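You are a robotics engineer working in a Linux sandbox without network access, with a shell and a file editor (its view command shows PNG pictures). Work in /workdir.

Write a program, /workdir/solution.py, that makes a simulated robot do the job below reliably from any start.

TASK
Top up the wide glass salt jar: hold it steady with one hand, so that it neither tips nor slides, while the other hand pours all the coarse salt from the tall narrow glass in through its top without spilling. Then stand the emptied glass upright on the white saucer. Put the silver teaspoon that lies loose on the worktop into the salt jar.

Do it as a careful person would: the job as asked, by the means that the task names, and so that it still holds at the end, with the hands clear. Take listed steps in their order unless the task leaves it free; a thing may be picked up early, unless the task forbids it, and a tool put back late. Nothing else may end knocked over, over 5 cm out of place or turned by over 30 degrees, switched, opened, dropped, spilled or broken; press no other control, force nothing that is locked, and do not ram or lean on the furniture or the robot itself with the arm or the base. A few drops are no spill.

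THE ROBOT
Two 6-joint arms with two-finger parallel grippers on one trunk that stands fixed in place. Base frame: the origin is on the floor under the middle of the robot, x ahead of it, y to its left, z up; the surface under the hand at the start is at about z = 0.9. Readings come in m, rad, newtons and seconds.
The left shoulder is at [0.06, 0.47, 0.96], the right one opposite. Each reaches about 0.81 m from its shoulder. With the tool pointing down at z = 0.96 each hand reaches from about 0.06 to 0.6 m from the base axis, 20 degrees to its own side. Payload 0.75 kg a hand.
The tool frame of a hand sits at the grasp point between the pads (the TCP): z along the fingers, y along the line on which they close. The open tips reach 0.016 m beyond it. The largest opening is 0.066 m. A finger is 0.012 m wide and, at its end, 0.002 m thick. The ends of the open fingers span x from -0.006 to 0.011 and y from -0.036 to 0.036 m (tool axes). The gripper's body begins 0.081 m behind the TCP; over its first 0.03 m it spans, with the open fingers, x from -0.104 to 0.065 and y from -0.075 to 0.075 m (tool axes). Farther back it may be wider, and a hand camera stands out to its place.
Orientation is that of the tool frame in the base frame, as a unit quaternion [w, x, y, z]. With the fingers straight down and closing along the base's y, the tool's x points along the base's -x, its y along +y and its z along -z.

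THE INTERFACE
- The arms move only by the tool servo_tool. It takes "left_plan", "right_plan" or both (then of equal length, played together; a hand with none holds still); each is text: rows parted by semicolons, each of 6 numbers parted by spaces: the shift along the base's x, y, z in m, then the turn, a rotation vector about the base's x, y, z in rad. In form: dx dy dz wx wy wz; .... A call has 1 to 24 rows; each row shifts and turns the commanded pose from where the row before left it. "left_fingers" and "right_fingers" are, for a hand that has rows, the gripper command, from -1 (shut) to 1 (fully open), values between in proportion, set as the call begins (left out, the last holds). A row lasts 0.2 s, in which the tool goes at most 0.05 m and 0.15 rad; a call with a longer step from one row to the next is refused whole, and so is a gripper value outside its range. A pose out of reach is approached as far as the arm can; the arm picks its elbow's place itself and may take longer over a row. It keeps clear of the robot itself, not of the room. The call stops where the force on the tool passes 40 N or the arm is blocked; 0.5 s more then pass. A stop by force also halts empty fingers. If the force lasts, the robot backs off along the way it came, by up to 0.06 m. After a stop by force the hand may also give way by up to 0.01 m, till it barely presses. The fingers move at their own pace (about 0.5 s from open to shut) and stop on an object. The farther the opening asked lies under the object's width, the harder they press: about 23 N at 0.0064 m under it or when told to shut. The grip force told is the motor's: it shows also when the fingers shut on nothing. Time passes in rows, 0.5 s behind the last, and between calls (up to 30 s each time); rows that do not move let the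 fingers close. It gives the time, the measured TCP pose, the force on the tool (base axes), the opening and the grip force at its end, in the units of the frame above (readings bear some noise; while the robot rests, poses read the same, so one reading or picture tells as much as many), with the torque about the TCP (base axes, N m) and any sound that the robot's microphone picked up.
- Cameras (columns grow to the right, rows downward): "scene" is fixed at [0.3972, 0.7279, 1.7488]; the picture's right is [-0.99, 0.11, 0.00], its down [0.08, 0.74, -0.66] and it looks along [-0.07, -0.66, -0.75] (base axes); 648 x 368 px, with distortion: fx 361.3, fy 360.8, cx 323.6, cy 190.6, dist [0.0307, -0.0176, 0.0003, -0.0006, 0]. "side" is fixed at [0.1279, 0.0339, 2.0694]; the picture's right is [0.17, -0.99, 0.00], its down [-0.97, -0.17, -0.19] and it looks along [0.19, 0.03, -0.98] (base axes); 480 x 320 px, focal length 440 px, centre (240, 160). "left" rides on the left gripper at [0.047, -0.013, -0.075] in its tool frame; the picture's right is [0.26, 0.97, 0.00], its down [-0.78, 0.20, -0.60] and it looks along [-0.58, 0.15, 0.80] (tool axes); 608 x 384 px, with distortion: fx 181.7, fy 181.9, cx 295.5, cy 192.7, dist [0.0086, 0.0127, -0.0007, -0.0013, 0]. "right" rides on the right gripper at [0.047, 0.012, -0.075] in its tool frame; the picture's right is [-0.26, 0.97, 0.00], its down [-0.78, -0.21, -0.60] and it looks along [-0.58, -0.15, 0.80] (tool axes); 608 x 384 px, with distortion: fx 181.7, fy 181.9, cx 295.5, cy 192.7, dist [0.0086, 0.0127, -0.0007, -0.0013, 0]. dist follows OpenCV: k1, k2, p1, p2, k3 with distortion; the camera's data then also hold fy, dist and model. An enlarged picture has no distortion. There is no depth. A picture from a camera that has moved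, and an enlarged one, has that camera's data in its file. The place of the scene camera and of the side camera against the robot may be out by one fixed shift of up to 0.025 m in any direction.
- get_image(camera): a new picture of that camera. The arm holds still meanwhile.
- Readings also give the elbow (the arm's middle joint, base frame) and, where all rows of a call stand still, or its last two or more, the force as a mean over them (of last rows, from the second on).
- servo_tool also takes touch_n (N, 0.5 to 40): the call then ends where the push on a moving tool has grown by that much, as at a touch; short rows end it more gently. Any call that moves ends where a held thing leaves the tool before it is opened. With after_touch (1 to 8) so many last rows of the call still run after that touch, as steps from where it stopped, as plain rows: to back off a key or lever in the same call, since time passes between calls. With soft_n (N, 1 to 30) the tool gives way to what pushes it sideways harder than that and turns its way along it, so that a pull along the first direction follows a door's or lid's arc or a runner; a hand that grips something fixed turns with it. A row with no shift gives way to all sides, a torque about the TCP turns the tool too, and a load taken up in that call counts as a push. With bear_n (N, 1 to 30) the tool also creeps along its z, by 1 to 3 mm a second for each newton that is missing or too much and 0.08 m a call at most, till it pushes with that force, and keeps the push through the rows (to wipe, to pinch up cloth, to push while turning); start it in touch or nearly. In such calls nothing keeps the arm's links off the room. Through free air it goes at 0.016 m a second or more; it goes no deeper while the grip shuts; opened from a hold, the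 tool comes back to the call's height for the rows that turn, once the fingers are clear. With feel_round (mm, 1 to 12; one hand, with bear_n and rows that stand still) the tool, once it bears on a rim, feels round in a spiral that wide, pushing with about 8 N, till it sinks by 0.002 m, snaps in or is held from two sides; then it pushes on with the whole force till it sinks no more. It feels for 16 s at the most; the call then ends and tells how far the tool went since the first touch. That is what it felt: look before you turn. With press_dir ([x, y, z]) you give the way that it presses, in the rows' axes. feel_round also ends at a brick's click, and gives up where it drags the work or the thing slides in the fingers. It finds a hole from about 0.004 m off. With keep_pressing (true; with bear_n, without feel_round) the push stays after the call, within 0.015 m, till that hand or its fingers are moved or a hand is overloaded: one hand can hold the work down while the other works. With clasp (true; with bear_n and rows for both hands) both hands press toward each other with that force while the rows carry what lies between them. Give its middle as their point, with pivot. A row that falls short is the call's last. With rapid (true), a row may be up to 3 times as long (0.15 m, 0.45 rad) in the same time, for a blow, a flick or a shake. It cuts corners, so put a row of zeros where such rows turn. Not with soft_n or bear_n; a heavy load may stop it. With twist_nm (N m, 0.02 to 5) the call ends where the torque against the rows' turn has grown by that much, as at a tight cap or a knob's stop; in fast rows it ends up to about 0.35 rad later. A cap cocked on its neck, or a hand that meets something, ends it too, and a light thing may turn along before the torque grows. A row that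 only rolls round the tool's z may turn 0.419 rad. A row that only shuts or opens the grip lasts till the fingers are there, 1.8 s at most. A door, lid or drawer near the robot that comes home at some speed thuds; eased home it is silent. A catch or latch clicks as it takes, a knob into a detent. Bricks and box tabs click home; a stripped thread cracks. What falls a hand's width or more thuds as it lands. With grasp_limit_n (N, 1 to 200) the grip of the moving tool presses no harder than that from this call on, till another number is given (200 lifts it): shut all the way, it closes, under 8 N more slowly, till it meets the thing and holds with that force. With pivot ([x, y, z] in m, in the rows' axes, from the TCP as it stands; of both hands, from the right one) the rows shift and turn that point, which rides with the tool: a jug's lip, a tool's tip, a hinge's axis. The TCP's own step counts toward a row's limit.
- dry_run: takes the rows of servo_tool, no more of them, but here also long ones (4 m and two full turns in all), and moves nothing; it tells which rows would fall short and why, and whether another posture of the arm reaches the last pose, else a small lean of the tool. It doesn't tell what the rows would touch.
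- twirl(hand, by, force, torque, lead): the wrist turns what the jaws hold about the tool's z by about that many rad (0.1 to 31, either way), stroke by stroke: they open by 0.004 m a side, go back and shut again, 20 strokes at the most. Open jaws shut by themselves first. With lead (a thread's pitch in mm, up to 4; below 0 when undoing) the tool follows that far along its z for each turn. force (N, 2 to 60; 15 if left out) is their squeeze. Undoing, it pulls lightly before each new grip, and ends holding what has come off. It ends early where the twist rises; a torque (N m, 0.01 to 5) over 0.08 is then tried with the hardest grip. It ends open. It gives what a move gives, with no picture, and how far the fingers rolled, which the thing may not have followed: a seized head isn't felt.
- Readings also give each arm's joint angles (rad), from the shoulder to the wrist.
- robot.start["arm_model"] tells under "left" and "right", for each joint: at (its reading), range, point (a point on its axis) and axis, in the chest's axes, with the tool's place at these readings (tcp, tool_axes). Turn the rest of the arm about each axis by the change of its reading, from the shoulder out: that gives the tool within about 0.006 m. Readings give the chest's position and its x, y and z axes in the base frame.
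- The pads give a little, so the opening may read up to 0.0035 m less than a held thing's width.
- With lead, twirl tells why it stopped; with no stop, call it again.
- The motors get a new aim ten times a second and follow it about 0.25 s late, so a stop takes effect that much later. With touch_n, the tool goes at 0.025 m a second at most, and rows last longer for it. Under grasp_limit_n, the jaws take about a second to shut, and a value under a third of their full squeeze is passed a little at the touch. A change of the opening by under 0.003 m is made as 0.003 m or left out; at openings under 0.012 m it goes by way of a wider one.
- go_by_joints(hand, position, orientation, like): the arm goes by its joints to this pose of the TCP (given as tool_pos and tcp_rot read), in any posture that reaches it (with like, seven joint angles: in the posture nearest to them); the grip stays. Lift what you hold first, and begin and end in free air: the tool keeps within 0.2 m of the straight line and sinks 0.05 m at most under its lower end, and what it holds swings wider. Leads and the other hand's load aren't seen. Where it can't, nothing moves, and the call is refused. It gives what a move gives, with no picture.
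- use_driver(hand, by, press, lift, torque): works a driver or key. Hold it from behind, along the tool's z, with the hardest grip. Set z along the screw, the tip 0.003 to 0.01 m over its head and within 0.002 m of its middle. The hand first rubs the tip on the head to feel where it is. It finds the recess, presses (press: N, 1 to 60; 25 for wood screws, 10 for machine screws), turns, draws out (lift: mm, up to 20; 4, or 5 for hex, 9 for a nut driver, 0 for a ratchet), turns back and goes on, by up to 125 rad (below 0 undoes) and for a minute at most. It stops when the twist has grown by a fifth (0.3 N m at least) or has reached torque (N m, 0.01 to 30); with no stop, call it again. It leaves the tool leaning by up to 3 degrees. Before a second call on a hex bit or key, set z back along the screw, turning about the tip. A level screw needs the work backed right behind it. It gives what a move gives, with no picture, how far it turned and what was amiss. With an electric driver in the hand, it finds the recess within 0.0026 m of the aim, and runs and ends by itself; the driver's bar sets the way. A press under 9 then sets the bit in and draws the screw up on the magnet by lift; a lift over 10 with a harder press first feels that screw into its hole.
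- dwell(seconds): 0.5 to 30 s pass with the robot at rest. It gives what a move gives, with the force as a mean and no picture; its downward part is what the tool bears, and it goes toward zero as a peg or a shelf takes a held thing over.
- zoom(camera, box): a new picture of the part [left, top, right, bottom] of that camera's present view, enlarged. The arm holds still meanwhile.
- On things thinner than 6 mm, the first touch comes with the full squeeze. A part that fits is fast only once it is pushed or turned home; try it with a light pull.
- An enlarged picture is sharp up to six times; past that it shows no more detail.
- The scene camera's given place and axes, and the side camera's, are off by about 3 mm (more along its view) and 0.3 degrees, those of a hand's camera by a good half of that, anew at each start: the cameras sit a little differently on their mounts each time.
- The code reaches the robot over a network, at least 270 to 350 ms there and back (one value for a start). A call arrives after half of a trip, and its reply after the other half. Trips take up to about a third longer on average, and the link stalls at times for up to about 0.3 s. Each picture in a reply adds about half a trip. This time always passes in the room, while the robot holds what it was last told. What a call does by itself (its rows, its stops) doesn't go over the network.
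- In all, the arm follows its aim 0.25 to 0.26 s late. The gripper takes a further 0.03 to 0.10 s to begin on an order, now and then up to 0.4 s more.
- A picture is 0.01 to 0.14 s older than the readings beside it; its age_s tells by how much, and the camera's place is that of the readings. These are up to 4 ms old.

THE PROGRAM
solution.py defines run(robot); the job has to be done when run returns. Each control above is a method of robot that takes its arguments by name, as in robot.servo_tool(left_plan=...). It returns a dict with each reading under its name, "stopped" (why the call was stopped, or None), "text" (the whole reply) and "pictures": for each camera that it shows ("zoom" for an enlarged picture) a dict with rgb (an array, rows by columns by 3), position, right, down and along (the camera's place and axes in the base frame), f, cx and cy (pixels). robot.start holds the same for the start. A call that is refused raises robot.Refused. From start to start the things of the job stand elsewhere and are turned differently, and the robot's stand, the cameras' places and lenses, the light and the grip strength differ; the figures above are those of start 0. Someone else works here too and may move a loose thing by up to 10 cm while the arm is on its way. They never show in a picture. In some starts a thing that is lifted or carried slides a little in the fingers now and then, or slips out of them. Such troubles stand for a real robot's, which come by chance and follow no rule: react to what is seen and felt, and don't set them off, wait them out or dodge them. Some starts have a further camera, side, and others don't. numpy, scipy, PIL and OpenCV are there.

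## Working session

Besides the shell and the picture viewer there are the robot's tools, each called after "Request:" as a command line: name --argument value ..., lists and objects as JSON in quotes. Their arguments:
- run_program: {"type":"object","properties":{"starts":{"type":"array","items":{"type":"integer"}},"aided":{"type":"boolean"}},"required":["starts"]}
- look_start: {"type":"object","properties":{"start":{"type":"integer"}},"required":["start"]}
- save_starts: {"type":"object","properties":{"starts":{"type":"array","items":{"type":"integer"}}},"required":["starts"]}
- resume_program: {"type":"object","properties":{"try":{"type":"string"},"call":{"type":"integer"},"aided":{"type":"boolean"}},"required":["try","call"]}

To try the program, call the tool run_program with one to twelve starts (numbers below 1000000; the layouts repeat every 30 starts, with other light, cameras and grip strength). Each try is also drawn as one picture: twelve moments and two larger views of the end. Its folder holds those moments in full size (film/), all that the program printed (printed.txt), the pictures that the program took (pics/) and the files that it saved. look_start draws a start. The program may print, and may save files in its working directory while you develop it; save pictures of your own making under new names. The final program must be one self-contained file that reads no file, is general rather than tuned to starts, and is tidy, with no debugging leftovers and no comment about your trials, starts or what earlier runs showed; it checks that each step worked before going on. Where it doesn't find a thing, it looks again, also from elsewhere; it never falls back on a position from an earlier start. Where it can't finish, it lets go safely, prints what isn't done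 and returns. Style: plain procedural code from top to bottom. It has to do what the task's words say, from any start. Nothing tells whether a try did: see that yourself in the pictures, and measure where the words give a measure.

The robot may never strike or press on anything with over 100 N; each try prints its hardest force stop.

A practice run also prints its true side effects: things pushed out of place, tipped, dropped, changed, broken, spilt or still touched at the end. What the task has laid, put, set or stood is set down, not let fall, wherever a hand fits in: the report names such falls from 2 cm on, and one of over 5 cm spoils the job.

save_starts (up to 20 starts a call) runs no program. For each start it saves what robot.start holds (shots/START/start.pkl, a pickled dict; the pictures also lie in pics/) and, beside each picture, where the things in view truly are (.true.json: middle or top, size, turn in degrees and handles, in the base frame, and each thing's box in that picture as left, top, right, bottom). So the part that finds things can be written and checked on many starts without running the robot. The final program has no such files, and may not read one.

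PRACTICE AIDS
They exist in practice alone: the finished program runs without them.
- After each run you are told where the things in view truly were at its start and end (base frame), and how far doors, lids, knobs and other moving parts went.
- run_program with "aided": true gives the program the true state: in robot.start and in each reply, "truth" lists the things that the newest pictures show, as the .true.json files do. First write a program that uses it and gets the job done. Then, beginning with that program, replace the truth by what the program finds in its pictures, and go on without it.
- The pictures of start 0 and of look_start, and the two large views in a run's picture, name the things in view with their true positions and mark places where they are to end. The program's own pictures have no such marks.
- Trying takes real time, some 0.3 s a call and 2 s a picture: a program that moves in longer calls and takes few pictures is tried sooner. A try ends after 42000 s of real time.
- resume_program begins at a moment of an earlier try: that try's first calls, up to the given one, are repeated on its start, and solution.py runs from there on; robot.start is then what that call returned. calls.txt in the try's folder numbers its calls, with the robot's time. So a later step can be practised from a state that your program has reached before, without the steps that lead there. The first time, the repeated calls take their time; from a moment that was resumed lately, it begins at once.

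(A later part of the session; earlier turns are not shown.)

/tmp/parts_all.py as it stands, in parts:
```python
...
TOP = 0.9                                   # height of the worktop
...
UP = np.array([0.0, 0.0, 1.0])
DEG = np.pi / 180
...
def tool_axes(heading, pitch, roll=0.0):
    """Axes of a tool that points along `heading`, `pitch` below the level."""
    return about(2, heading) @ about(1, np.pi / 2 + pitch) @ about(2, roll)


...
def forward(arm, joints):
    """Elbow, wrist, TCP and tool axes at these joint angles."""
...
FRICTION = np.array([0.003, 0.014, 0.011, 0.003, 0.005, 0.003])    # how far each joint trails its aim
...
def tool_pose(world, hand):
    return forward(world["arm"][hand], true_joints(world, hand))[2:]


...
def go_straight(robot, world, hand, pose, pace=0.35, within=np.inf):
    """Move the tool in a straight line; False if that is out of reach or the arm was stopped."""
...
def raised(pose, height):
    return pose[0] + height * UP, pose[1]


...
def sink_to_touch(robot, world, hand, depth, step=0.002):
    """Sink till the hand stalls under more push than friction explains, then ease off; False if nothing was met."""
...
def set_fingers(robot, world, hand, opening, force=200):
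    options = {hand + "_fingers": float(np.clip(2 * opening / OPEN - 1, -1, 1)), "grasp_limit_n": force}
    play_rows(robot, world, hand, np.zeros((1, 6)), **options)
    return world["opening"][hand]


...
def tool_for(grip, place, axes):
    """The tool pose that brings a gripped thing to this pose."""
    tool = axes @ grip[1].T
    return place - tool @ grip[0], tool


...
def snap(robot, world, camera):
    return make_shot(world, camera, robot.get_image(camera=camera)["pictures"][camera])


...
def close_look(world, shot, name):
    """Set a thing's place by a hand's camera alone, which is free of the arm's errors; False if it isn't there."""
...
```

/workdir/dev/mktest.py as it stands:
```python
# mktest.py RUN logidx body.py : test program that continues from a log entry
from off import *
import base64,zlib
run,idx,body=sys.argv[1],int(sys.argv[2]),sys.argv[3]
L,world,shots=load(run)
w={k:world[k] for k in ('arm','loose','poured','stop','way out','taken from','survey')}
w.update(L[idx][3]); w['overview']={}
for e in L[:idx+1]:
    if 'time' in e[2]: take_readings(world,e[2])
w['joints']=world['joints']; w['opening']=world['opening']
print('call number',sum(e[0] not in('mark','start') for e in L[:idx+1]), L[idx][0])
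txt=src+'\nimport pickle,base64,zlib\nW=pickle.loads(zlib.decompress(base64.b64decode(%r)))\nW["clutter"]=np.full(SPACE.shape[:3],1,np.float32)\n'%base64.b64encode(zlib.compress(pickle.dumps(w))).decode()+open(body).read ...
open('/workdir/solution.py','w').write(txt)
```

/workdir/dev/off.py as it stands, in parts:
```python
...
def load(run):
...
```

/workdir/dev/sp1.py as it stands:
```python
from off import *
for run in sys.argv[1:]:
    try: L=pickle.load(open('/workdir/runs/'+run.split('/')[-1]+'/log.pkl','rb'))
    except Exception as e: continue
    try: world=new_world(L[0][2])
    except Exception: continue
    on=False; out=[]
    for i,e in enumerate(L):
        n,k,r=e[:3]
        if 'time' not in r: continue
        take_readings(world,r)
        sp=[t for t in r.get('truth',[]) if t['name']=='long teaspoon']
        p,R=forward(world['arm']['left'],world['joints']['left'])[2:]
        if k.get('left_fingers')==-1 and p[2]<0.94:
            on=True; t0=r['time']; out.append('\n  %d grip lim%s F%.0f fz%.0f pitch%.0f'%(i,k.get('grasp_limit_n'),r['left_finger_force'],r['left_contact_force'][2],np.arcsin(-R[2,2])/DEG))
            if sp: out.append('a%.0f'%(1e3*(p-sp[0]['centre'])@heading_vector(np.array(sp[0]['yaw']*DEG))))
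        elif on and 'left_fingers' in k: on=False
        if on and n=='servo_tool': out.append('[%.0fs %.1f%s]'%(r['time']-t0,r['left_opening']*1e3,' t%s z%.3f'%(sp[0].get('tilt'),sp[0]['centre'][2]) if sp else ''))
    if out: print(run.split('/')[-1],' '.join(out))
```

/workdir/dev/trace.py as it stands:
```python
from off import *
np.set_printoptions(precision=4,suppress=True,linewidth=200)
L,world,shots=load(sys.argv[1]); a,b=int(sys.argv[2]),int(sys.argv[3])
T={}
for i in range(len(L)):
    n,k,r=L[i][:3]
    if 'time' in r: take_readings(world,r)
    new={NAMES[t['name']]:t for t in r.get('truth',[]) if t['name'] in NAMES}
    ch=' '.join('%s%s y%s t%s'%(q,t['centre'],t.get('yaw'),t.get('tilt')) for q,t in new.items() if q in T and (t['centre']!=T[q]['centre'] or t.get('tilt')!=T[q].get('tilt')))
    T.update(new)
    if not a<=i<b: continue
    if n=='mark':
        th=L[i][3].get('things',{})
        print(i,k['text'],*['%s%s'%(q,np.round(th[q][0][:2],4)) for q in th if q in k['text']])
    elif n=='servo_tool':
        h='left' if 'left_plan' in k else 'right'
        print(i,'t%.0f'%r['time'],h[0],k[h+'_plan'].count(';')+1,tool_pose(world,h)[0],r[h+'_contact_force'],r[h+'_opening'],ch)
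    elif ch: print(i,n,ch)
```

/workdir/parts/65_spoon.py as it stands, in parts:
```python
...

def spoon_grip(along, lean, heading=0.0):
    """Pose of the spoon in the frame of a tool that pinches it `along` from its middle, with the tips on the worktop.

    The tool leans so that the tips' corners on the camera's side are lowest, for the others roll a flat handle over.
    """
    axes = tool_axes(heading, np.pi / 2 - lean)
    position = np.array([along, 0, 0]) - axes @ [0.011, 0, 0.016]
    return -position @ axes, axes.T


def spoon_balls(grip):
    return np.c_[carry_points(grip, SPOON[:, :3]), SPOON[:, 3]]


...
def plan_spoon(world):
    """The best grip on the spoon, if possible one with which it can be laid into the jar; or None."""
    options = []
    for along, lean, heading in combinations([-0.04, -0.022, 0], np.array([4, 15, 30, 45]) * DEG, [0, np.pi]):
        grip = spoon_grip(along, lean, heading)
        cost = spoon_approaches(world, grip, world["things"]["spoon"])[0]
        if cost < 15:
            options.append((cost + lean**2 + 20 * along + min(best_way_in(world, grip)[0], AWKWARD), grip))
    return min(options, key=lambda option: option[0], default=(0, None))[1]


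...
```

Request:
run_program --starts '[2,19,4,8,21,0]' --aided true

```text
start 2: the program ran to its end; ended at 365 s after 149 calls; force stops 0; side effects: none; picture: runs/015_start2/film.png
truly, at the start (base frame, m): salt jar middle [0.517, 0.174, 0.959], turned 51.0 degrees; beer glass middle [0.602, -0.208, 0.963], turned -125.0 degrees; saucer middle [0.372, -0.179, 0.907], turned 149.0 degrees; long teaspoon middle [0.373, 0.292, 0.904], turned 113.0 degrees; washer spin speed button middle [0.25, 0.478, 0.776], slid to -0.0 (shut 0.0, open 0.002); washer extra rinse button middle [0.25, 0.512, 0.776], slid to -0.0 (shut 0.0, open 0.002); oven function knob middle [0.312, -0.623, 0.8], turned to 0.0 degrees (shut 0.0, open 180.0); dishwasher start button middle [0.288, -0.359, 0.783], slid to -0.0 (shut 0.0, open 0.002); washer temperature button middle [0.25, 0.546, 0.776], slid to -0.0 (shut 0.0, open 0.002); washer start button middle [0.25, 0.384, 0.776], slid to -0.0 (shut 0.0, open 0.002); washer programme dial middle [0.242, 0.641, 0.793], turned to 0.0 degrees (shut 0.0, open 270.0); oven temperature knob middle [0.312, -0.693, 0.8], turned to 0.0 degrees (shut 0.0, open 275.0)
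truly, at the end (base frame, m): salt jar middle [0.519, 0.173, 0.959], turned 53.0 degrees; beer glass middle [0.375, -0.181, 0.969], turned -125.0 degrees; saucer middle [0.372, -0.179, 0.907], turned 149.0 degrees; long teaspoon middle [0.519, 0.173, 0.965], turned 108.0 degrees; dishwasher delay button middle [0.288, -0.224, 0.783], slid to -0.0 (shut 0.0, open 0.002); dishwasher half load button middle [0.288, -0.261, 0.783], slid to -0.0 (shut 0.0, open 0.002); dishwasher power button middle [0.288, 0.113, 0.783], slid to -0.0 (shut 0.0, open 0.002); dishwasher eco button middle [0.288, 0.069, 0.783], slid to -0.0 (shut 0.0, open 0.002); dishwasher start button middle [0.288, -0.359, 0.783], slid to -0.0 (shut 0.0, open 0.002); dishwasher auto button middle [0.288, 0.037, 0.783], slid to -0.0 (shut 0.0, open 0.002); dishwasher quick button middle [0.288, -0.027, 0.783], slid to -0.0 (shut 0.0, open 0.002); dishwasher intensive button middle [0.288, 0.005, 0.783], slid to -0.0 (shut 0.0, open 0.002)
truly, parts that move: washer spin speed button slides from 0 (shut) to 2 (open) mm: -0 at the start, -0 to -0 on the way, -0 at the end; washer extra rinse button slides from 0 (shut) to 2 (open) mm: -0 at the start, -0 to -0 on the way, -0 at the end; oven function knob turns from 0 (shut) to 180 (open) degrees: 0 at the start, 0 to 0 on the way, 0 at the end; dishwasher start button slides from 0 (shut) to 2 (open) mm: -0 at the start, -0 to -0 on the way, -0 at the end; washer temperature button slides from 0 (shut) to 2 (open) mm: -0 at the start, -0 to -0 on the way, -0 at the end; washer start button slides from 0 (shut) to 2 (open) mm: -0 at the start, -0 to -0 on the way, -0 at the end; washer programme dial turns from 0 (shut) to 270 (open) degrees: 0 at the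 start, 0 to 0 on the way, 0 at the end; oven temperature knob turns from 0 (shut) to 275 (open) degrees: 0 at the start, 0 to 0 on the way, 0 at the end
Done: the salt is in the jar, the glass on the saucer and the teaspoon in the jar.

start 19: the program ran to its end; ended at 410 s after 185 calls; force stops 0; side effects: none; picture: runs/015_start19/film.png
truly, at the start (base frame, m): salt jar middle [0.534, -0.089, 0.959], turned 86.0 degrees; beer glass middle [0.547, -0.208, 0.963], turned 1.0 degrees; saucer middle [0.355, -0.179, 0.907], turned -2.0 degrees; long teaspoon middle [0.323, 0.219, 0.904], turned 106.0 degrees; dishwasher start button middle [0.288, -0.409, 0.783], slid to -0.0 (shut 0.0, open 0.002); washer extra rinse button middle [0.25, 0.462, 0.776], slid to -0.0 (shut 0.0, open 0.002); washer temperature button middle [0.25, 0.496, 0.776], slid to -0.0 (shut 0.0, open 0.002); washer spin speed button middle [0.25, 0.428, 0.776], slid to -0.0 (shut 0.0, open 0.002); washer programme dial middle [0.242, 0.59, 0.793], turned to 0.0 degrees (shut 0.0, open 270.0); washer start button middle [0.25, 0.333, 0.776], slid to -0.0 (shut 0.0, open 0.002); dishwasher delay button middle [0.288, -0.274, 0.783], slid to -0.0 (shut 0.0, open 0.002)
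truly, at the end (base frame, m): salt jar middle [0.535, -0.089, 0.959], turned 87.0 degrees; beer glass middle [0.358, -0.185, 0.969], turned 98.0 degrees; saucer middle [0.355, -0.179, 0.907], turned -2.0 degrees; long teaspoon middle [0.535, -0.089, 0.966], turned 145.0 degrees; dishwasher delay button middle [0.288, -0.274, 0.783], slid to -0.0 (shut 0.0, open 0.002); dishwasher half load button middle [0.288, -0.311, 0.783], slid to -0.0 (shut 0.0, open 0.002); dishwasher quick button middle [0.288, -0.077, 0.783], slid to -0.0 (shut 0.0, open 0.002); dishwasher power button middle [0.288, 0.063, 0.783], slid to -0.0 (shut 0.0, open 0.002); dishwasher intensive button middle [0.288, -0.045, 0.783], slid to -0.0 (shut 0.0, open 0.002); dishwasher start button middle [0.288, -0.409, 0.783], slid to -0.0 (shut 0.0, open 0.002); dishwasher auto button middle [0.288, -0.013, 0.783], slid to -0.0 (shut 0.0, open 0.002); dishwasher eco button middle [0.288, 0.019, 0.783], slid to -0.0 (shut 0.0, open 0.002)
truly, parts that move: dishwasher start button slides from 0 (shut) to 2 (open) mm: -0 at the start, -0 to -0 on the way, -0 at the end; washer extra rinse button slides from 0 (shut) to 2 (open) mm: -0 at the start, -0 to -0 on the way, -0 at the end; washer temperature button slides from 0 (shut) to 2 (open) mm: -0 at the start, -0 to -0 on the way, -0 at the end; washer spin speed button slides from 0 (shut) to 2 (open) mm: -0 at the start, -0 to -0 on the way, -0 at the end; washer programme dial turns from 0 (shut) to 270 (open) degrees: 0 at the start, 0 to 0 on the way, 0 at the end; washer start button slides from 0 (shut) to 2 (open) mm: -0 at the start, -0 to -0 on the way, -0 at the end; dishwasher delay button slides from 0 (shut) to 2 (open) mm: -0 at the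 start, -0 to -0 on the way, -0 at the end; dishwasher power button slides from 0 (shut) to 2 (open) mm: -0 at the start, -0 to -0 on the way, -0 at the end
  [220] STOP stopped in row 10 (left hand): the held thing left the tool; the commanded pose is now the measured one time: 321.9 left_tool_pos: [0.4782, 0.0389, 1.1058] left_tcp_rot: [0.463, 0.408, 0.787, -0.006] left
  [221] follow left -> False
  [222] travel left -> False
  [223] put_spoon -> False
Done: the salt is in the jar, the glass on the saucer and the teaspoon in the jar.

start 4: the program ran to its end; ended at 370 s after 154 calls; force stops 0; side effects: none; picture: runs/015_start4/film.png
truly, at the start (base frame, m): salt jar middle [0.502, 0.134, 0.959], turned 162.0 degrees; beer glass middle [0.421, -0.073, 0.963], turned 97.0 degrees; saucer middle [0.292, -0.313, 0.907], turned -78.0 degrees; long teaspoon middle [0.325, 0.274, 0.904], turned -136.0 degrees; washer programme dial middle [0.192, 0.641, 0.793], turned to 0.0 degrees (shut 0.0, open 270.0); slotted turner middle [0.635, -0.475, 0.951], turned -49.0 degrees; saucepan middle [0.451, -0.802, 0.967], turned 75.0 degrees
truly, at the end (base frame, m): salt jar middle [0.503, 0.134, 0.959], turned 163.0 degrees; beer glass middle [0.292, -0.315, 0.969], turned 59.0 degrees; saucer middle [0.292, -0.313, 0.907], turned -78.0 degrees; long teaspoon middle [0.508, 0.137, 0.971], turned 126.0 degrees; dishwasher delay button middle [0.238, -0.224, 0.783], slid to -0.0 (shut 0.0, open 0.002); dishwasher power button middle [0.238, 0.113, 0.783], slid to -0.0 (shut 0.0, open 0.002); dishwasher eco button middle [0.238, 0.069, 0.783], slid to -0.0 (shut 0.0, open 0.002); dishwasher auto button middle [0.238, 0.037, 0.783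], slid to -0.0 (shut 0.0, open 0.002); dishwasher quick button middle [0.238, -0.027, 0.783], slid to -0.0 (shut 0.0, open 0.002); dishwasher intensive button middle [0.238, 0.005, 0.783], slid to -0.0 (shut 0.0, open 0.002)
truly, parts that move: washer programme dial turns from 0 (shut) to 270 (open) degrees: 0 at the start, 0 to 0 on the way, 0 at the end; tongs arm turns from 0 (shut) to 18 (open) degrees: 0.2 at the start, 0.2 to 0.2 on the way, 0.2 at the end; dishwasher delay button slides from 0 (shut) to 2 (open) mm: -0 at the start, -0 to -0 on the way, -0 at the end; dishwasher quick button slides from 0 (shut) to 2 (open) mm: -0 at the start, -0 to -0 on the way, -0 at the end; dishwasher power button slides from 0 (shut) to 2 (open) mm: -0 at the start, -0 to -0 on the way, -0 at the end; dishwasher eco button slides from 0 (shut) to 2 (open) mm: -0 at the start, -0 to -0 on the way, -0 at the end; dishwasher auto button slides from 0 (shut) to 2 (open) mm: -0 at the start, -0 to -0 on the way, -0 at the end; dishwasher intensive button slides from 0 (shut) to 2 (open) mm: -0 at the start, -0 to -0 on the way, -0 at the end
Done: the salt is in the jar, the glass on the saucer and the teaspoon in the jar.

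start 8: the program ran to its end; ended at 376 s after 164 calls; force stops 0; side effects: none; picture: runs/015_start8/film.png
truly, at the start (base frame, m): salt jar middle [0.29, -0.038, 0.959], turned 62.0 degrees; beer glass middle [0.571, -0.082, 0.963], turned -111.0 degrees; saucer middle [0.403, -0.299, 0.907], turned 117.0 degrees; long teaspoon middle [0.424, 0.35, 0.904], turned -122.0 degrees; dishwasher start button middle [0.238, -0.359, 0.783], slid to -0.0 (shut 0.0, open 0.002); washer programme dial middle [0.192, 0.641, 0.793], turned to 0.0 degrees (shut 0.0, open 270.0); slotted turner middle [0.635, -0.475, 0.951], turned -49.0 degrees; saucepan middle [0.451, -0.802, 0.967], turned 75.0 degrees
truly, at the end (base frame, m): salt jar middle [0.292, -0.041, 0.959], turned 63.0 degrees; beer glass middle [0.401, -0.295, 0.969], turned -154.0 degrees; saucer middle [0.403, -0.299, 0.907], turned 117.0 degrees; long teaspoon middle [0.308, -0.05, 0.992], turned 153.0 degrees; dishwasher delay button middle [0.238, -0.224, 0.783], slid to -0.0 (shut 0.0, open 0.002); dishwasher power button middle [0.238, 0.113, 0.783], slid to -0.0 (shut 0.0, open 0.002); dishwasher eco button middle [0.238, 0.069, 0.783], slid to -0.0 (shut 0.0, open 0.002); dishwasher start button middle [0.238, -0.359, 0.783], slid to -0.0 (shut 0.0, open 0.002); dishwasher auto button middle [0.238, 0.037, 0.783], slid to -0.0 (shut 0.0, open 0.002); dishwasher quick button middle [0.238, -0.027, 0.783], slid to -0.0 (shut 0.0, open 0.002); dishwasher intensive button middle [0.238, 0.005, 0.783], slid to -0.0 (shut 0.0, open 0.002)
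truly, parts that move: dishwasher start button slides from 0 (shut) to 2 (open) mm: -0 at the start, -0 to -0 on the way, -0 at the end; washer programme dial turns from 0 (shut) to 270 (open) degrees: 0 at the start, 0 to 0 on the way, 0 at the end; dishwasher power button slides from 0 (shut) to 2 (open) mm: -0 at the start, -0 to -0 on the way, -0 at the end; dishwasher eco button slides from 0 (shut) to 2 (open) mm: -0 at the start, -0 to -0 on the way, -0 at the end; dishwasher auto button slides from 0 (shut) to 2 (open) mm: -0 at the start, -0 to -0 on the way, -0 at the end; dishwasher intensive button slides from 0 (shut) to 2 (open) mm: -0 at the start, -0 to -0 on the way, -0 at the end; dishwasher quick button slides from 0 (shut) to 2 (open) mm: -0 at the start, -0 to -0 on the way, -0 at the end; dishwasher delay button slides from 0 (shut) to 2 (open) mm: -0 at the start, -0 to -0 on the way, -0 at the end
  [204] come_to left spoon -> False
  [205] take_spoon -> False
  [206] put_spoon -> False
Done: the salt is in the jar, the glass on the saucer and the teaspoon in the jar.

start 21: the program ran to its end; ended at 363 s after 145 calls; force stops 0; side effects: none; picture: runs/015_start21/film.png
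truly, at the start (base frame, m): salt jar middle [0.415, 0.022, 0.959], turned -88.0 degrees; beer glass middle [0.382, -0.097, 0.963], turned -106.0 degrees; saucer middle [0.41, -0.374, 0.907], turned -13.0 degrees; long teaspoon middle [0.418, 0.179, 0.904], turned 154.0 degrees; dishwasher start button middle [0.238, -0.359, 0.783], slid to -0.0 (shut 0.0, open 0.002); washer programme dial middle [0.192, 0.641, 0.793], turned to 0.0 degrees (shut 0.0, open 270.0); slotted turner middle [0.635, -0.475, 0.951], turned -49.0 degrees; saucepan middle [0.451, -0.802, 0.967], turned 75.0 degrees
truly, at the end (base frame, m): salt jar middle [0.415, 0.023, 0.959], turned -90.0 degrees; beer glass middle [0.412, -0.378, 0.969], turned -166.0 degrees; saucer middle [0.41, -0.374, 0.907], turned -13.0 degrees; long teaspoon middle [0.415, 0.021, 0.98], turned -177.0 degrees; dishwasher delay button middle [0.238, -0.224, 0.783], slid to -0.0 (shut 0.0, open 0.002); dishwasher half load button middle [0.238, -0.261, 0.783], slid to -0.0 (shut 0.0, open 0.002); dishwasher power button middle [0.238, 0.113, 0.783], slid to -0.0 (shut 0.0, open 0.002); dishwasher start button middle [0.238, -0.359, 0.783], slid to -0.0 (shut 0.0, open 0.002); dishwasher eco button middle [0.238, 0.069, 0.783], slid to -0.0 (shut 0.0, open 0.002); dishwasher auto button middle [0.238, 0.037, 0.783], slid to -0.0 (shut 0.0, open 0.002); dishwasher quick button middle [0.238, -0.027, 0.783], slid to -0.0 (shut 0.0, open 0.002); dishwasher intensive button middle [0.238, 0.005, 0.783], slid to -0.0 (shut 0.0, open 0.002)
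truly, parts that move: dishwasher start button slides from 0 (shut) to 2 (open) mm: -0 at the start, -0 to -0 on the way, -0 at the end; washer programme dial turns from 0 (shut) to 270 (open) degrees: 0 at the start, 0 to 0 on the way, 0 at the end; dishwasher power button slides from 0 (shut) to 2 (open) mm: -0 at the start, -0 to -0 on the way, -0 at the end; dishwasher eco button slides from 0 (shut) to 2 (open) mm: -0 at the start, -0 to -0 on the way, -0 at the end; dishwasher auto button slides from 0 (shut) to 2 (open) mm: -0 at the start, -0 to -0 on the way, -0 at the end; dishwasher intensive button slides from 0 (shut) to 2 (open) mm: -0 at the start, -0 to -0 on the way, -0 at the end; dishwasher quick button slides from 0 (shut) to 2 (open) mm: -0 at the start, -0 to -0 on the way, -0 at the end; tongs arm turns from 0 (shut) to 18 (open) degrees: 0.2 at the start, 0.2 to 0.2 on the way, 0.2 at the end
Done: the salt is in the jar, the glass on the saucer and the teaspoon in the jar.

start 0: the program ran to its end; ended at 377 s after 158 calls; force stops 0; side effects: none; picture: runs/015_start0/film.png
truly, at the start (base frame, m): salt jar middle [0.339, 0.022, 0.959], turned -59.0 degrees; beer glass middle [0.536, -0.022, 0.963], turned -98.0 degrees; saucer middle [0.522, -0.162, 0.907], turned -23.0 degrees; long teaspoon middle [0.554, 0.359, 0.904], turned -125.0 degrees; washer start button middle [0.25, 0.434, 0.776], slid to -0.0 (shut 0.0, open 0.002); washer spin speed button middle [0.25, 0.528, 0.776], slid to -0.0 (shut 0.0, open 0.002); washer extra rinse button middle [0.25, 0.562, 0.776], slid to -0.0 (shut 0.0, open 0.002); washer temperature button middle [0.25, 0.596, 0.776], slid to -0.0 (shut 0.0, open 0.002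); saucepan middle [0.501, -0.752, 0.967], turned 75.0 degrees; washer programme dial middle [0.242, 0.691, 0.793], turned to 0.0 degrees (shut 0.0, open 270.0)
truly, at the end (base frame, m): salt jar middle [0.341, 0.017, 0.959], turned -63.0 degrees; beer glass middle [0.524, -0.162, 0.969], turned -129.0 degrees; saucer middle [0.522, -0.162, 0.907], turned -23.0 degrees; long teaspoon middle [0.34, 0.011, 0.976], turned 77.0 degrees; dishwasher power button middle [0.288, 0.163, 0.783], slid to -0.0 (shut 0.0, open 0.002); dishwasher half load button middle [0.288, -0.211, 0.783], slid to -0.0 (shut 0.0, open 0.002); dishwasher eco button middle [0.288, 0.119, 0.783], slid to -0.0 (shut 0.0, open 0.002); dishwasher delay button middle [0.288, -0.174, 0.783], slid to -0.0 (shut 0.0, open 0.002); dishwasher auto button middle [0.288, 0.087, 0.783], slid to -0.0 (shut 0.0, open 0.002); dishwasher start button middle [0.288, -0.309, 0.783], slid to -0.0 (shut 0.0, open 0.002); dishwasher intensive button middle [0.288, 0.055, 0.783], slid to -0.0 (shut 0.0, open 0.002); dishwasher quick button middle [0.288, 0.023, 0.783], slid to -0.0 (shut 0.0, open 0.002)
truly, parts that move: washer start button slides from 0 (shut) to 2 (open) mm: -0 at the start, -0 to -0 on the way, -0 at the end; washer spin speed button slides from 0 (shut) to 2 (open) mm: -0 at the start, -0 to -0 on the way, -0 at the end; washer extra rinse button slides from 0 (shut) to 2 (open) mm: -0 at the start, -0 to -0 on the way, -0 at the end; washer temperature button slides from 0 (shut) to 2 (open) mm: -0 at the start, -0 to -0 on the way, -0 at the end; washer programme dial turns from 0 (shut) to 270 (open) degrees: 0 at the start, 0 to 0 on the way, 0 at the end; dishwasher auto button slides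 from 0 (shut) to 2 (open) mm: -0 at the start, -0 to -0 on the way, -0 at the end; dishwasher intensive button slides from 0 (shut) to 2 (open) mm: -0 at the start, -0 to -0 on the way, -0 at the end; dishwasher eco button slides from 0 (shut) to 2 (open) mm: -0 at the start, -0 to -0 on the way, -0 at the end
Done: the salt is in the jar, the glass on the saucer and the teaspoon in the jar.
```

```bash
cd /workdir/dev; python3 sp1.py ../runs/015*; python3 trace.py 015_start19 212 236 | cut -c1-150;  python3 trace.py 015_start8 194 214 | cut -c1-150; grep -c . /tmp/f3.txt; grep "BAD\|!" /tmp/f3.txt | cut -c1-230
```

```text
015_start0 
  229 grip lim200 F23 fz13 pitch86 a-32 [0s 10.2 t0 z0.904] [2s 10.0 t1 z0.951] [9s 10.0 t34 z1.095] [14s 10.0 t44 z1.091] [19s 10.0 t45 z0.994] [20s 10.0 t46 z0.999] [23s 10.2 t43 z0.972]
015_start19 
  215 grip lim200 F33 fz8 pitch76 a-44 [0s 2.6 t88 z0.915] [2s 2.6 t89 z0.967] [7s 0.0 t0 z0.904] 
  269 grip lim200 F32 fz10 pitch77 a-45 [0s 11.0 t15 z0.906] [2s 2.6 t88 z0.961] [7s 2.6 t122 z1.056] [11s 2.6 t91 z1.117] [15s 2.6 t90 z1.113] [18s 2.6 t90 z1.013] [20s 2.6 t90 z1.029] [23s 2.6 t89 z1.013]
015_start2 
  221 grip lim200 F33 fz6 pitch74 a-31 [0s 9.8 t0 z0.904] [2s 9.8 t0 z0.954] [8s 9.8 t55 z1.107] [11s 9.8 t55 z1.100] [14s 9.8 t55 z1.006] [17s 9.8 t55 z0.985]
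015_start21 
  209 grip lim200 F29 fz7 pitch85 a-32 [0s 9.7 t0 z0.904] [2s 9.7 t1 z0.950] [8s 9.7 t56 z1.105] [12s 9.7 t55 z1.096] [14s 9.7 t55 z1.095] [15s 9.7 t55 z1.097] [18s 9.7 t56 z1.014] [20s 9.7 t55 z1.018] [22s 9.7 t51 z0.992]
015_start4 
  218 grip lim200 F26 fz11 pitch60 a-41 [0s 10.5 t0 z0.904] [2s 10.5 t0 z0.954] [9s 10.5 t39 z1.143] [15s 10.5 t65 z1.106] [18s 10.5 t65 z1.100] [20s 10.5 t65 z1.095] [22s 10.5 t65 z1.107] [25s 10.5 t66 z1.013] [27s 10.5 t64 z0.986]
015_start8 
  237 grip lim200 F33 fz8 pitch76 a5 [0s 5.7 t0 z0.904] [2s 5.7 t0 z0.955] [9s 5.7 t53 z1.095] [13s 5.7 t53 z1.088] [14s 5.7 t53 z1.089] [16s 5.7 t53 z1.100] [19s 5.7 t53 z1.031] [21s 5.7 t53 z1.002]
212 t313 l 1 [0.3392 0.1733 0.9181] [1.4, -0.7, 18.3] 0.0293 
213 t314 l 1 [0.3391 0.1732 0.9181] [0.6, -0.2, 11.4] 0.0293 
214 sink_to_touch left -> True
215 t315 l 1 [0.3402 0.1736 0.9183] [1.0, -0.7, 7.9] 0.0026 spoon[0.326, 0.219, 0.915] y108.0 t88
216 set_fingers left -> 0.0026
217 grip_thing left spoon -> True
218 t318 l 8 [0.3402 0.1692 0.9692] [-0.6, 0.0, -10.0] 0.0026 spoon[0.327, 0.215, 0.967] y107.0 t89
219 take_spoon -> True
220 t322 l 19 [0.4816 0.0414 1.1042] [6.3, -8.9, 6.0] 0.0 spoon[0.411, 0.048, 0.904] y24.0 t0
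221 follow left -> False
222 travel left -> False
223 put_spoon -> False
224 t324 l 1 [0.4814 0.0411 1.1042] [-2.5, 2.6, -2.0] 0.024 
225 set_fingers left -> 0.024
226 t326 l 9 [0.4261 0.0745 1.1564] [11.4, -14.0, 4.6] 0.024 
231 best_of -> [413  44 411] 0.67
232 search spoon -> [0.413  0.0444 0.4109] 0.67 spoon[0.473  0.0704]
233 recover -> None
234 plan_spoon -> True spoon[0.413  0.0444]
235 t332 l 1 [0.4257 0.075  1.1562] [7.3, -9.9, 1.7] 0.0299 
194 plan_spoon -> True spoon[0.4194 0.3458]
195 t302 l 1 [0.4174 0.2005 1.1378] [-1.8, 0.5, -3.3] 0.0295 
196 set_fingers left -> 0.0295
197 t306 l 11 [0.4242 0.3573 0.9667] [-2.6, -0.4, 1.4] 0.0295 spoon[0.401, 0.407, 0.904] y-128.0 t0
198 travel left -> True
202 best_of -> [ 397  404 4059] 0.53
203 search spoon -> [0.3968 0.4038 4.0594] 0.53 spoon[0.4194 0.3458]
204 come_to left spoon -> False spoon[0.3968 0.4038]
205 take_spoon -> False spoon[0.3968 0.4038]
206 put_spoon -> False spoon[0.3968 0.4038]
207 t310 l 4 [0.4252 0.356  0.9668] [-8.8, 2.1, -2.0] 0.0295 
212 recover -> None
213 plan_spoon -> True spoon[0.3968 0.4038]
34
```

```bash
cd /workdir && python3 - <<'EOF'
p='parts/65_spoon.py'; s=open(p).read()
old=s[s.index('def spoon_grip'):s.index('def spoon_balls')]
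new='''def spoon_grip(along, lean, roll=0.0):
    """Pose of the spoon in the frame of a tool that pinches it `along` from its middle, with the tips on the worktop.

    The fingers lean toward the bowl, so that they reach lowest where the tapering handle is widest.
    """
    axes = tool_axes(0.0, np.pi / 2 - lean, roll)
    tips = np.array([[-0.006, 0, 0.016], [0.011, 0, 0.016]]) @ axes.T
    position = [along, 0, 0] - tips[tips[:, 2].argmin()]
    return -position @ axes, axes.T


'''
s=s.replace(old,new)
s=s.replace('for along, lean, heading in','for along, lean, roll in').replace('spoon_grip(along, lean, heading)','spoon_grip(along, lean, roll)')
open(p,'w').write(s)
s=open('dev/t_grip.py').read()
import re
s=re.sub(r'    for along,pitch,off in .*\n.*\n','''    for along,pitch,off in [(a,p,o) for p in (86,75,60) for a in (-0.022,-0.04) for o in (-0.002,0.002)]+[(a,p,o) for p in (94,105) for a in (-0.022,-0.04) for o in (-0.002,0.002)]:
        grip=spoon_grip(along,(90-pitch)*DEG,np.pi)
''',s)
open('dev/t_grip.py','w').write(s)
EOF
cd dev; python3 trace.py 015_start19 236 262 | cut -c1-100; python3 - <<'EOF'
from off import *
L,world,shots=load('015_start19')
for i in (216,270):
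    g=L[i+2][3]['grip']['left']; print(g)
EOF
```

```text
236 set_fingers left -> 0.0299
237 t336 l 14 [0.3915 0.0966 1.0144] [-12.1, 15.8, -7.5] 0.0299 
238 t339 l 13 [0.3703 0.0284 0.9733] [-11.0, 11.1, -3.7] 0.0299 
239 travel left -> True
243 best_of -> [415  48 421] 0.61
244 close_look spoon -> True spoon[0.4145 0.0477]
245 come_to left spoon -> True spoon[0.4145 0.0477]
246 t343 l 6 [0.3721 0.0287 0.9347] [19.7, -22.4, 2.9] 0.0299 
247 t344 l 4 [0.3711 0.0283 0.9361] [9.3, -11.6, -3.5] 0.0299 
249 best_of -> [415  48 421] 0.62
250 close_look spoon -> True spoon[0.4149 0.0479]
251 t347 l 5 [0.3702 0.029  0.9286] [18.5, -23.9, 2.4] 0.0299 
252 t349 l 4 [0.3719 0.0288 0.9333] [-7.7, 9.2, -4.1] 0.0299 
253 t350 l 4 [0.3732 0.0305 0.93  ] [4.2, -3.9, 2.9] 0.0299 
254 t352 l 4 [0.37   0.0282 0.9293] [-15.4, 18.5, -3.5] 0.0299 
255 t353 l 1 [0.3705 0.0276 0.9281] [-10.2, 11.2, -0.1] 0.0299 
256 t354 l 1 [0.3708 0.0273 0.9275] [0.0, -1.5, 5.1] 0.0299 
257 t355 l 1 [0.3709 0.0272 0.9263] [3.9, -4.4, 7.0] 0.0299 
258 t356 l 1 [0.3703 0.0278 0.9225] [5.8, -6.5, 6.0] 0.0299 
259 t357 l 1 [0.3704 0.0277 0.9207] [5.7, -6.0, 5.6] 0.0299 
260 t358 l 1 [0.3703 0.0278 0.9186] [4.6, -6.7, 5.2] 0.0299 
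261 t359 l 1 [0.3705 0.0275 0.917 ] [5.8, -5.8, 6.1] 0.0299 
(array([ 0.05, -0.  ,  0.01]), array([[ 0.96,  0.01, -0.26],
       [ 0.01, -1.  ,  0.  ],
       [-0.26, -0.  , -0.96]]))
(array([ 0.05, -0.  ,  0.  ]), array([[ 0.96,  0.  , -0.27],
       [ 0.01, -1.  ,  0.01],
       [-0.27, -0.01, -0.96]]))
```

```bash
cd /workdir/dev; python3 mktest.py 015_start19 247 t_grip.py
```

```text
call number 146 servo_tool
```

Request:
resume_program --try "015_start19" --call 146 --aided true

```text
start 19: the program ran to its end; ended at 870 s after 381 calls; force stops 0; side effects: none; picture: runs/016_start19/film.png
truly, at the start (base frame, m): salt jar middle [0.534, -0.089, 0.959], turned 86.0 degrees; beer glass middle [0.547, -0.208, 0.963], turned 1.0 degrees; saucer middle [0.355, -0.179, 0.907], turned -2.0 degrees; long teaspoon middle [0.323, 0.219, 0.904], turned 106.0 degrees; dishwasher start button middle [0.288, -0.409, 0.783], slid to -0.0 (shut 0.0, open 0.002); washer extra rinse button middle [0.25, 0.462, 0.776], slid to -0.0 (shut 0.0, open 0.002); washer temperature button middle [0.25, 0.496, 0.776], slid to -0.0 (shut 0.0, open 0.002); washer spin speed button middle [0.25, 0.428, 0.776], slid to -0.0 (shut 0.0, open 0.002); washer programme dial middle [0.242, 0.59, 0.793], turned to 0.0 degrees (shut 0.0, open 270.0); washer start button middle [0.25, 0.333, 0.776], slid to -0.0 (shut 0.0, open 0.002); dishwasher delay button middle [0.288, -0.274, 0.783], slid to -0.0 (shut 0.0, open 0.002)
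truly, at the end (base frame, m): salt jar middle [0.535, -0.089, 0.959], turned 87.0 degrees; beer glass middle [0.358, -0.185, 0.969], turned 98.0 degrees; saucer middle [0.355, -0.179, 0.907], turned -2.0 degrees; long teaspoon middle [0.391, 0.071, 0.904], turned 2.0 degrees; dishwasher power button middle [0.288, 0.063, 0.783], slid to -0.0 (shut 0.0, open 0.002); dishwasher eco button middle [0.288, 0.019, 0.783], slid to -0.0 (shut 0.0, open 0.002); dishwasher auto button middle [0.288, -0.013, 0.783], slid to -0.0 (shut 0.0, open 0.002); dishwasher intensive button middle [0.288, -0.045, 0.783], slid to -0.0 (shut 0.0, open 0.002); dishwasher quick button middle [0.288, -0.077, 0.783], slid to -0.0 (shut 0.0, open 0.002); dishwasher delay button middle [0.288, -0.274, 0.783], slid to -0.0 (shut 0.0, open 0.002); dishwasher half load button middle [0.288, -0.311, 0.783], slid to -0.0 (shut 0.0, open 0.002); dishwasher start button middle [0.288, -0.409, 0.783], slid to -0.0 (shut 0.0, open 0.002); tongs arm middle [0.776, -0.011, 0.996], turned to 0.2 degrees (shut 0.0, open 18.0); nylon scraper middle [0.791, 0.06, 1.011], turned 73.0 degrees; kitchen tongs middle [0.804, -0.018, 1.02], turned 167.0 degrees
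truly, parts that move: dishwasher start button slides from 0 (shut) to 2 (open) mm: -0 at the start, -0 to -0 on the way, -0 at the end; washer extra rinse button slides from 0 (shut) to 2 (open) mm: -0 at the start, -0 to -0 on the way, -0 at the end; washer temperature button slides from 0 (shut) to 2 (open) mm: -0 at the start, -0 to -0 on the way, -0 at the end; washer spin speed button slides from 0 (shut) to 2 (open) mm: -0 at the start, -0 to -0 on the way, -0 at the end; washer programme dial turns from 0 (shut) to 270 (open) degrees: 0 at the start, 0 to 0 on the way, 0 at the end; washer start button slides from 0 (shut) to 2 (open) mm: -0 at the start, -0 to -0 on the way, -0 at the end; dishwasher delay button slides from 0 (shut) to 2 (open) mm: -0 at the start, -0 to -0 on the way, -0 at the end; tongs arm turns from 0 (shut) to 18 (open) degrees: 0.2 at the start, 0.2 to 0.2 on the way, 0.2 at the end
a-22 p86 o-2 fz8 dy-0.4 | 7.7 t0 z0.904 | 7.7 t0 z0.924
a-22 p86 o2 fz4 dy0.1 | 7.7 t0 z0.904 | 7.7 t1 z0.923
a-40 p86 o-2 fz-3 dy-0.1 | 9.7 t0 z0.904 | 9.7 t0 z0.922
-0.04 86 0.002 approach failed
a-22 p75 o-2 fz9 dy0.1 | 7.9 t0 z0.904 | 7.9 t1 z0.919
a-22 p75 o2 fz-3 dy0.6 | 0.0 t0 z0.904 | 0.0 t0 z0.904
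a-40 p75 o-2 fz5 dy-0.4 | 9.9 t0 z0.904 | 9.9 t0 z0.918
a-40 p75 o2 fz-5 dy0.3 | 0.0 t0 z0.904 | 0.0 t0 z0.904
a-22 p60 o-2 fz10 dy-0.3 | 8.4 t0 z0.904 | 8.1 t0 z0.916
a-22 p60 o2 fz-2 dy-0.4 | 0.0 t0 z0.904 | 0.0 t0 z0.904
a-40 p60 o-2 fz8 dy-0.4 | 10.6 t0 z0.904 | 10.3 t1 z0.917
-0.04 60 0.002 approach failed
a-22 p94 o-2 fz4 dy0.0 | 9.5 t0 z0.904 | 9.5 t0 z0.922
a-22 p94 o2 fz1 dy0.0 | 9.5 t3 z0.906 | 9.2 t3 z0.921
a-40 p94 o-2 fz-3 dy-0.5 | 11.7 t3 z0.907 | 11.7 t3 z0.926
a-40 p94 o2 fz-5 dy-0.1 | 0.0 t0 z0.904 | 0.0 t0 z0.904
a-22 p105 o-2 fz-2 dy-0.3 | 9.5 t2 z0.905 | 9.5 t2 z0.921
a-22 p105 o2 fz7 dy0.4 | 8.6 t3 z0.906 | 8.6 t3 z0.924
a-40 p105 o-2 fz-5 dy-0.2 | 10.6 t8 z0.905 | 0.0 t0 z0.904
  STOP stopped in row 1 (left hand): the held thing left the tool; the commanded pose is now the measured one None [4.3, -4.4, 2.4]
-0.04 105 0.002 approach failed
```

```bash
cd /workdir/dev; cat > t_sink.py <<'EOF'
exec(open('/dev/null').read())
class P:
    def __init__(s,r): s.r=r; s.Refused=r.Refused; s.last=None; s.sp=None
    def __getattr__(s,n):
        def call(**k):
            r=getattr(s.r,n)(**k); s.last=r
            if r.get('stopped'): print('  STOP',r['stopped'],k.get('left_fingers'),r['left_contact_force'])
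            return r
        return call
_sh=shift_aim
def shift_aim(robot,world,hand,h):
    b=world['joints'][hand]; ok=_sh(robot,world,hand,h); now=world['joints'][hand]
    lead=world['aim'][hand]-world['sag'][hand]-now
    moved,push=-np.diff(forward(world['arm'][hand],np.array([b,now,now+lead-np.clip(lead,-FRICTION,FRICTION)]))[2][:,2])
    print('    z%.1f m%.1f p%.1f f%.0f'%((tool_pose(world,hand)[0][2]-TOP)*1e3,moved*1e3,push*1e3,robot.last['left_contact_force'][2]),np.rint(1e3*(lead+world['sag'][hand]))[[1,2,4]],np.rint(1e3*(now-b))[[1,2,4]])
    return ok
def run(robot):
    robot=P(robot); world=W
    for along,pitch,off in [(a,p,o) for p in (86,75) for a in (-0.022,-0.04) for o in (-0.002,0.002)][:6]:
        grip=spoon_grip(along,(90-pitch)*DEG,np.pi)
        def grasp(h):
            p,R=tool_for(grip,*world['things']['spoon']); return p+h*UP+off*R[:,1],R
        set_fingers(robot,world,'left',0.03)
        a=go_straight(robot,world,'left',grasp(0.02),within=0.0025); b=close_look(world,snap(robot,world,'left'),'spoon'); c=go_straight(robot,world,'left',grasp(0.007),0.15,0.003)
        print(along,pitch,off,a,b,c,'goal z %.1f'%((grasp(0)[0][2]-TOP)*1e3),'sag',np.rint(1e3*world['sag']['left']),'theta %.2f'%(world['joints']['left'][2]-0.196))
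        print(sink_to_touch(robot,world,'left',0.018)); down=tool_pose(world,'left')
        g=set_fingers(robot,world,'left',0)
        go_straight(robot,world,'left',raised(down,0.015))
        go_straight(robot,world,'left',raised(down,0.004),0.15); set_fingers(robot,world,'left',0.03); go_straight(robot,world,'left',raised(down,0.02))
EOF
sed -i 1d t_sink.py; python3 mktest.py 015_start19 247 t_sink.py
```

```text
call number 146 servo_tool
```

Request:
resume_program --try "015_start19" --call 146

```text
start 19: the program ran to its end; ended at 508 s after 124 calls; force stops 0; side effects: none; picture: runs/017_start19/film.png
truly, at the start (base frame, m): salt jar middle [0.534, -0.089, 0.959], turned 86.0 degrees; beer glass middle [0.547, -0.208, 0.963], turned 1.0 degrees; saucer middle [0.355, -0.179, 0.907], turned -2.0 degrees; long teaspoon middle [0.323, 0.219, 0.904], turned 106.0 degrees; dishwasher start button middle [0.288, -0.409, 0.783], slid to -0.0 (shut 0.0, open 0.002); washer extra rinse button middle [0.25, 0.462, 0.776], slid to -0.0 (shut 0.0, open 0.002); washer temperature button middle [0.25, 0.496, 0.776], slid to -0.0 (shut 0.0, open 0.002); washer spin speed button middle [0.25, 0.428, 0.776], slid to -0.0 (shut 0.0, open 0.002); washer programme dial middle [0.242, 0.59, 0.793], turned to 0.0 degrees (shut 0.0, open 270.0); washer start button middle [0.25, 0.333, 0.776], slid to -0.0 (shut 0.0, open 0.002); dishwasher delay button middle [0.288, -0.274, 0.783], slid to -0.0 (shut 0.0, open 0.002)
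truly, at the end (base frame, m): salt jar middle [0.535, -0.089, 0.959], turned 87.0 degrees; beer glass middle [0.358, -0.185, 0.969], turned 98.0 degrees; saucer middle [0.355, -0.179, 0.907], turned -2.0 degrees; long teaspoon middle [0.404, 0.061, 0.904], turned 17.0 degrees; dishwasher power button middle [0.288, 0.063, 0.783], slid to -0.0 (shut 0.0, open 0.002); dishwasher eco button middle [0.288, 0.019, 0.783], slid to -0.0 (shut 0.0, open 0.002); dishwasher auto button middle [0.288, -0.013, 0.783], slid to -0.0 (shut 0.0, open 0.002); dishwasher intensive button middle [0.288, -0.045, 0.783], slid to -0.0 (shut 0.0, open 0.002); dishwasher quick button middle [0.288, -0.077, 0.783], slid to -0.0 (shut 0.0, open 0.002); dishwasher delay button middle [0.288, -0.274, 0.783], slid to -0.0 (shut 0.0, open 0.002); dishwasher half load button middle [0.288, -0.311, 0.783], slid to -0.0 (shut 0.0, open 0.002); tongs arm middle [0.776, -0.011, 0.996], turned to 0.2 degrees (shut 0.0, open 18.0); nylon scraper middle [0.791, 0.06, 1.011], turned 73.0 degrees; dishwasher start button middle [0.288, -0.409, 0.783], slid to -0.0 (shut 0.0, open 0.002); kitchen tongs middle [0.804, -0.018, 1.02], turned 167.0 degrees; fork middle [0.781, 0.207, 0.982], turned 117.0 degrees
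truly, parts that move: dishwasher start button slides from 0 (shut) to 2 (open) mm: -0 at the start, -0 to -0 on the way, -0 at the end; washer extra rinse button slides from 0 (shut) to 2 (open) mm: -0 at the start, -0 to -0 on the way, -0 at the end; washer temperature button slides from 0 (shut) to 2 (open) mm: -0 at the start, -0 to -0 on the way, -0 at the end; washer spin speed button slides from 0 (shut) to 2 (open) mm: -0 at the start, -0 to -0 on the way, -0 at the end; washer programme dial turns from 0 (shut) to 270 (open) degrees: 0 at the start, 0 to 0 on the way, 0 at the end; washer start button slides from 0 (shut) to 2 (open) mm: -0 at the start, -0 to -0 on the way, -0 at the end; dishwasher delay button slides from 0 (shut) to 2 (open) mm: -0 at the start, -0 to -0 on the way, -0 at the end; dishwasher eco button slides from 0 (shut) to 2 (open) mm: -0 at the start, -0 to -0 on the way, -0 at the end
0.3 p2.6 f6 [  3.  18. -37.] [ 0.  1. -4.]
    z16.8 m2.1 p3.2 f5 [  5.  16. -38.] [ 0.  7. -5.]
    z15.6 m1.2 p4.0 f5 [  6.  16. -37.] [ 0.  4. -7.]
    z15.0 m0.6 p4.7 f10 [  7.  18. -40.] [ 0.  2. -2.]
    z15.0 m-0.0 p3.2 f4 [  4.   9. -28.] [0. 0. 0.]
True
-0.04 86 -0.002 True True True goal z 16.4 sag [-10.  -6.   7.  25. -25.  -7.] theta 0.82
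    z22.6 m1.6 p1.6 f4 [  8.  22. -44.] [ 3.  0. -3.]
    z20.8 m1.8 p1.8 f6 [ 10.  20. -41.] [ 0.  6. -9.]
    z18.7 m2.1 p2.1 f6 [  7.  25. -43.] [ 4.  0. -3.]
    z15.7 m3.0 p0.7 f5 [  8.  19. -40.] [ 0. 10. -9.]
    z15.7 m-0.0 p2.7 f7 [ 10.  23. -41.] [ 0.  0. -4.]
    z15.1 m0.6 p4.2 f13 [ 11.  25. -44.] [ 0.  2. -3.]
    z15.1 m-0.0 p0.5 f6 [  9.  18. -34.] [0. 0. 0.]
True
-0.04 86 0.002 True True True goal z 16.4 sag [-10. -16.  17.  25. -25.  -4.] theta 0.82
    z21.9 m0.6 p-0.0 f2 [-29.  21. -38.] [ 0.  2. -4.]
    z20.0 m1.9 p-0.0 f1 [-27.  18. -37.] [-1.  8. -7.]
    z20.1 m-0.0 p-0.0 f2 [-26.  22. -38.] [ 0.  0. -5.]
    z17.4 m2.7 p-0.0 f2 [-25.  18. -36.] [ 0.  9. -7.]
    z17.6 m-0.2 p-0.0 f3 [-22.  20. -37.] [-2.  3. -5.]
    z16.4 m1.2 p-0.1 f2 [-21.  21. -39.] [ 0.  4. -4.]
    z15.5 m0.9 p-0.1 f3 [-19.  22. -40.] [ 0.  3. -5.]
    z14.9 m0.6 p-0.1 f3 [-18.  24. -42.] [ 0.  2. -3.]
    z15.6 m-0.7 p-0.1 f7 [-13.  24. -41.] [-4.  5. -7.]
    z15.4 m0.2 p-0.1 f8 [ -8.  22. -41.] [-3.  6. -6.]
    z15.6 m-0.1 p-0.1 f9 [ -5.  23. -43.] [-2.  3. -3.]
    z15.2 m0.4 p0.2 f10 [ -1.  23. -44.] [-2.  5. -5.]
    z14.5 m0.7 p1.5 f11 [  1.  23. -45.] [-1.  4. -4.]
False
-0.022 75 -0.002 True True True goal z 17.0 sag [-10. -14.   7.  25. -25. -16.] theta 0.91
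    z21.6 m1.8 p6.5 f5 [ 13.  13. -31.] [0. 6. 0.]
    z20.8 m0.8 p7.4 f6 [ 14.  14. -33.] [ 0.  3. -3.]
    z18.1 m2.6 p5.6 f6 [ 11.  18. -34.] [ 5.  0. -4.]
    z16.0 m2.1 p6.5 f6 [ 13.  15. -32.] [ 0.  7. -7.]
    z15.0 m1.1 p6.4 f8 [ 13.  19. -36.] [ 2.  0. -1.]
    z14.6 m0.4 p8.0 f13 [ 14.  20. -37.] [ 0.  2. -4.]
    z14.6 m0.0 p4.0 f-2 [  8.   6. -22.] [0. 0. 4.]
True
-0.022 75 0.002 True True True goal z 17.0 sag [-10.  -9.   4.  25. -25. -18.] theta 0.95
    z26.8 m-0.6 p-0.4 f-6 [-23.  15. -38.] [ 0. -2.  0.]
    z27.0 m-0.1 p1.0 f2 [-21.  19. -41.] [ 0.  0. -3.]
    z27.6 m-0.6 p2.3 f2 [-19.  24. -40.] [-1.  0. -6.]
    z26.4 m1.2 p2.4 f2 [-17.  24. -41.] [ 0.  4. -5.]
    z24.3 m2.1 p1.4 f2 [-16.  21. -41.] [ 0.  7. -5.]
    z24.4 m-0.1 p2.7 f3 [-14.  25. -41.] [ 0.  0. -5.]
    z23.6 m0.8 p0.4 f-1 [-16.  17. -32.] [ 0.  3. -2.]
True
```

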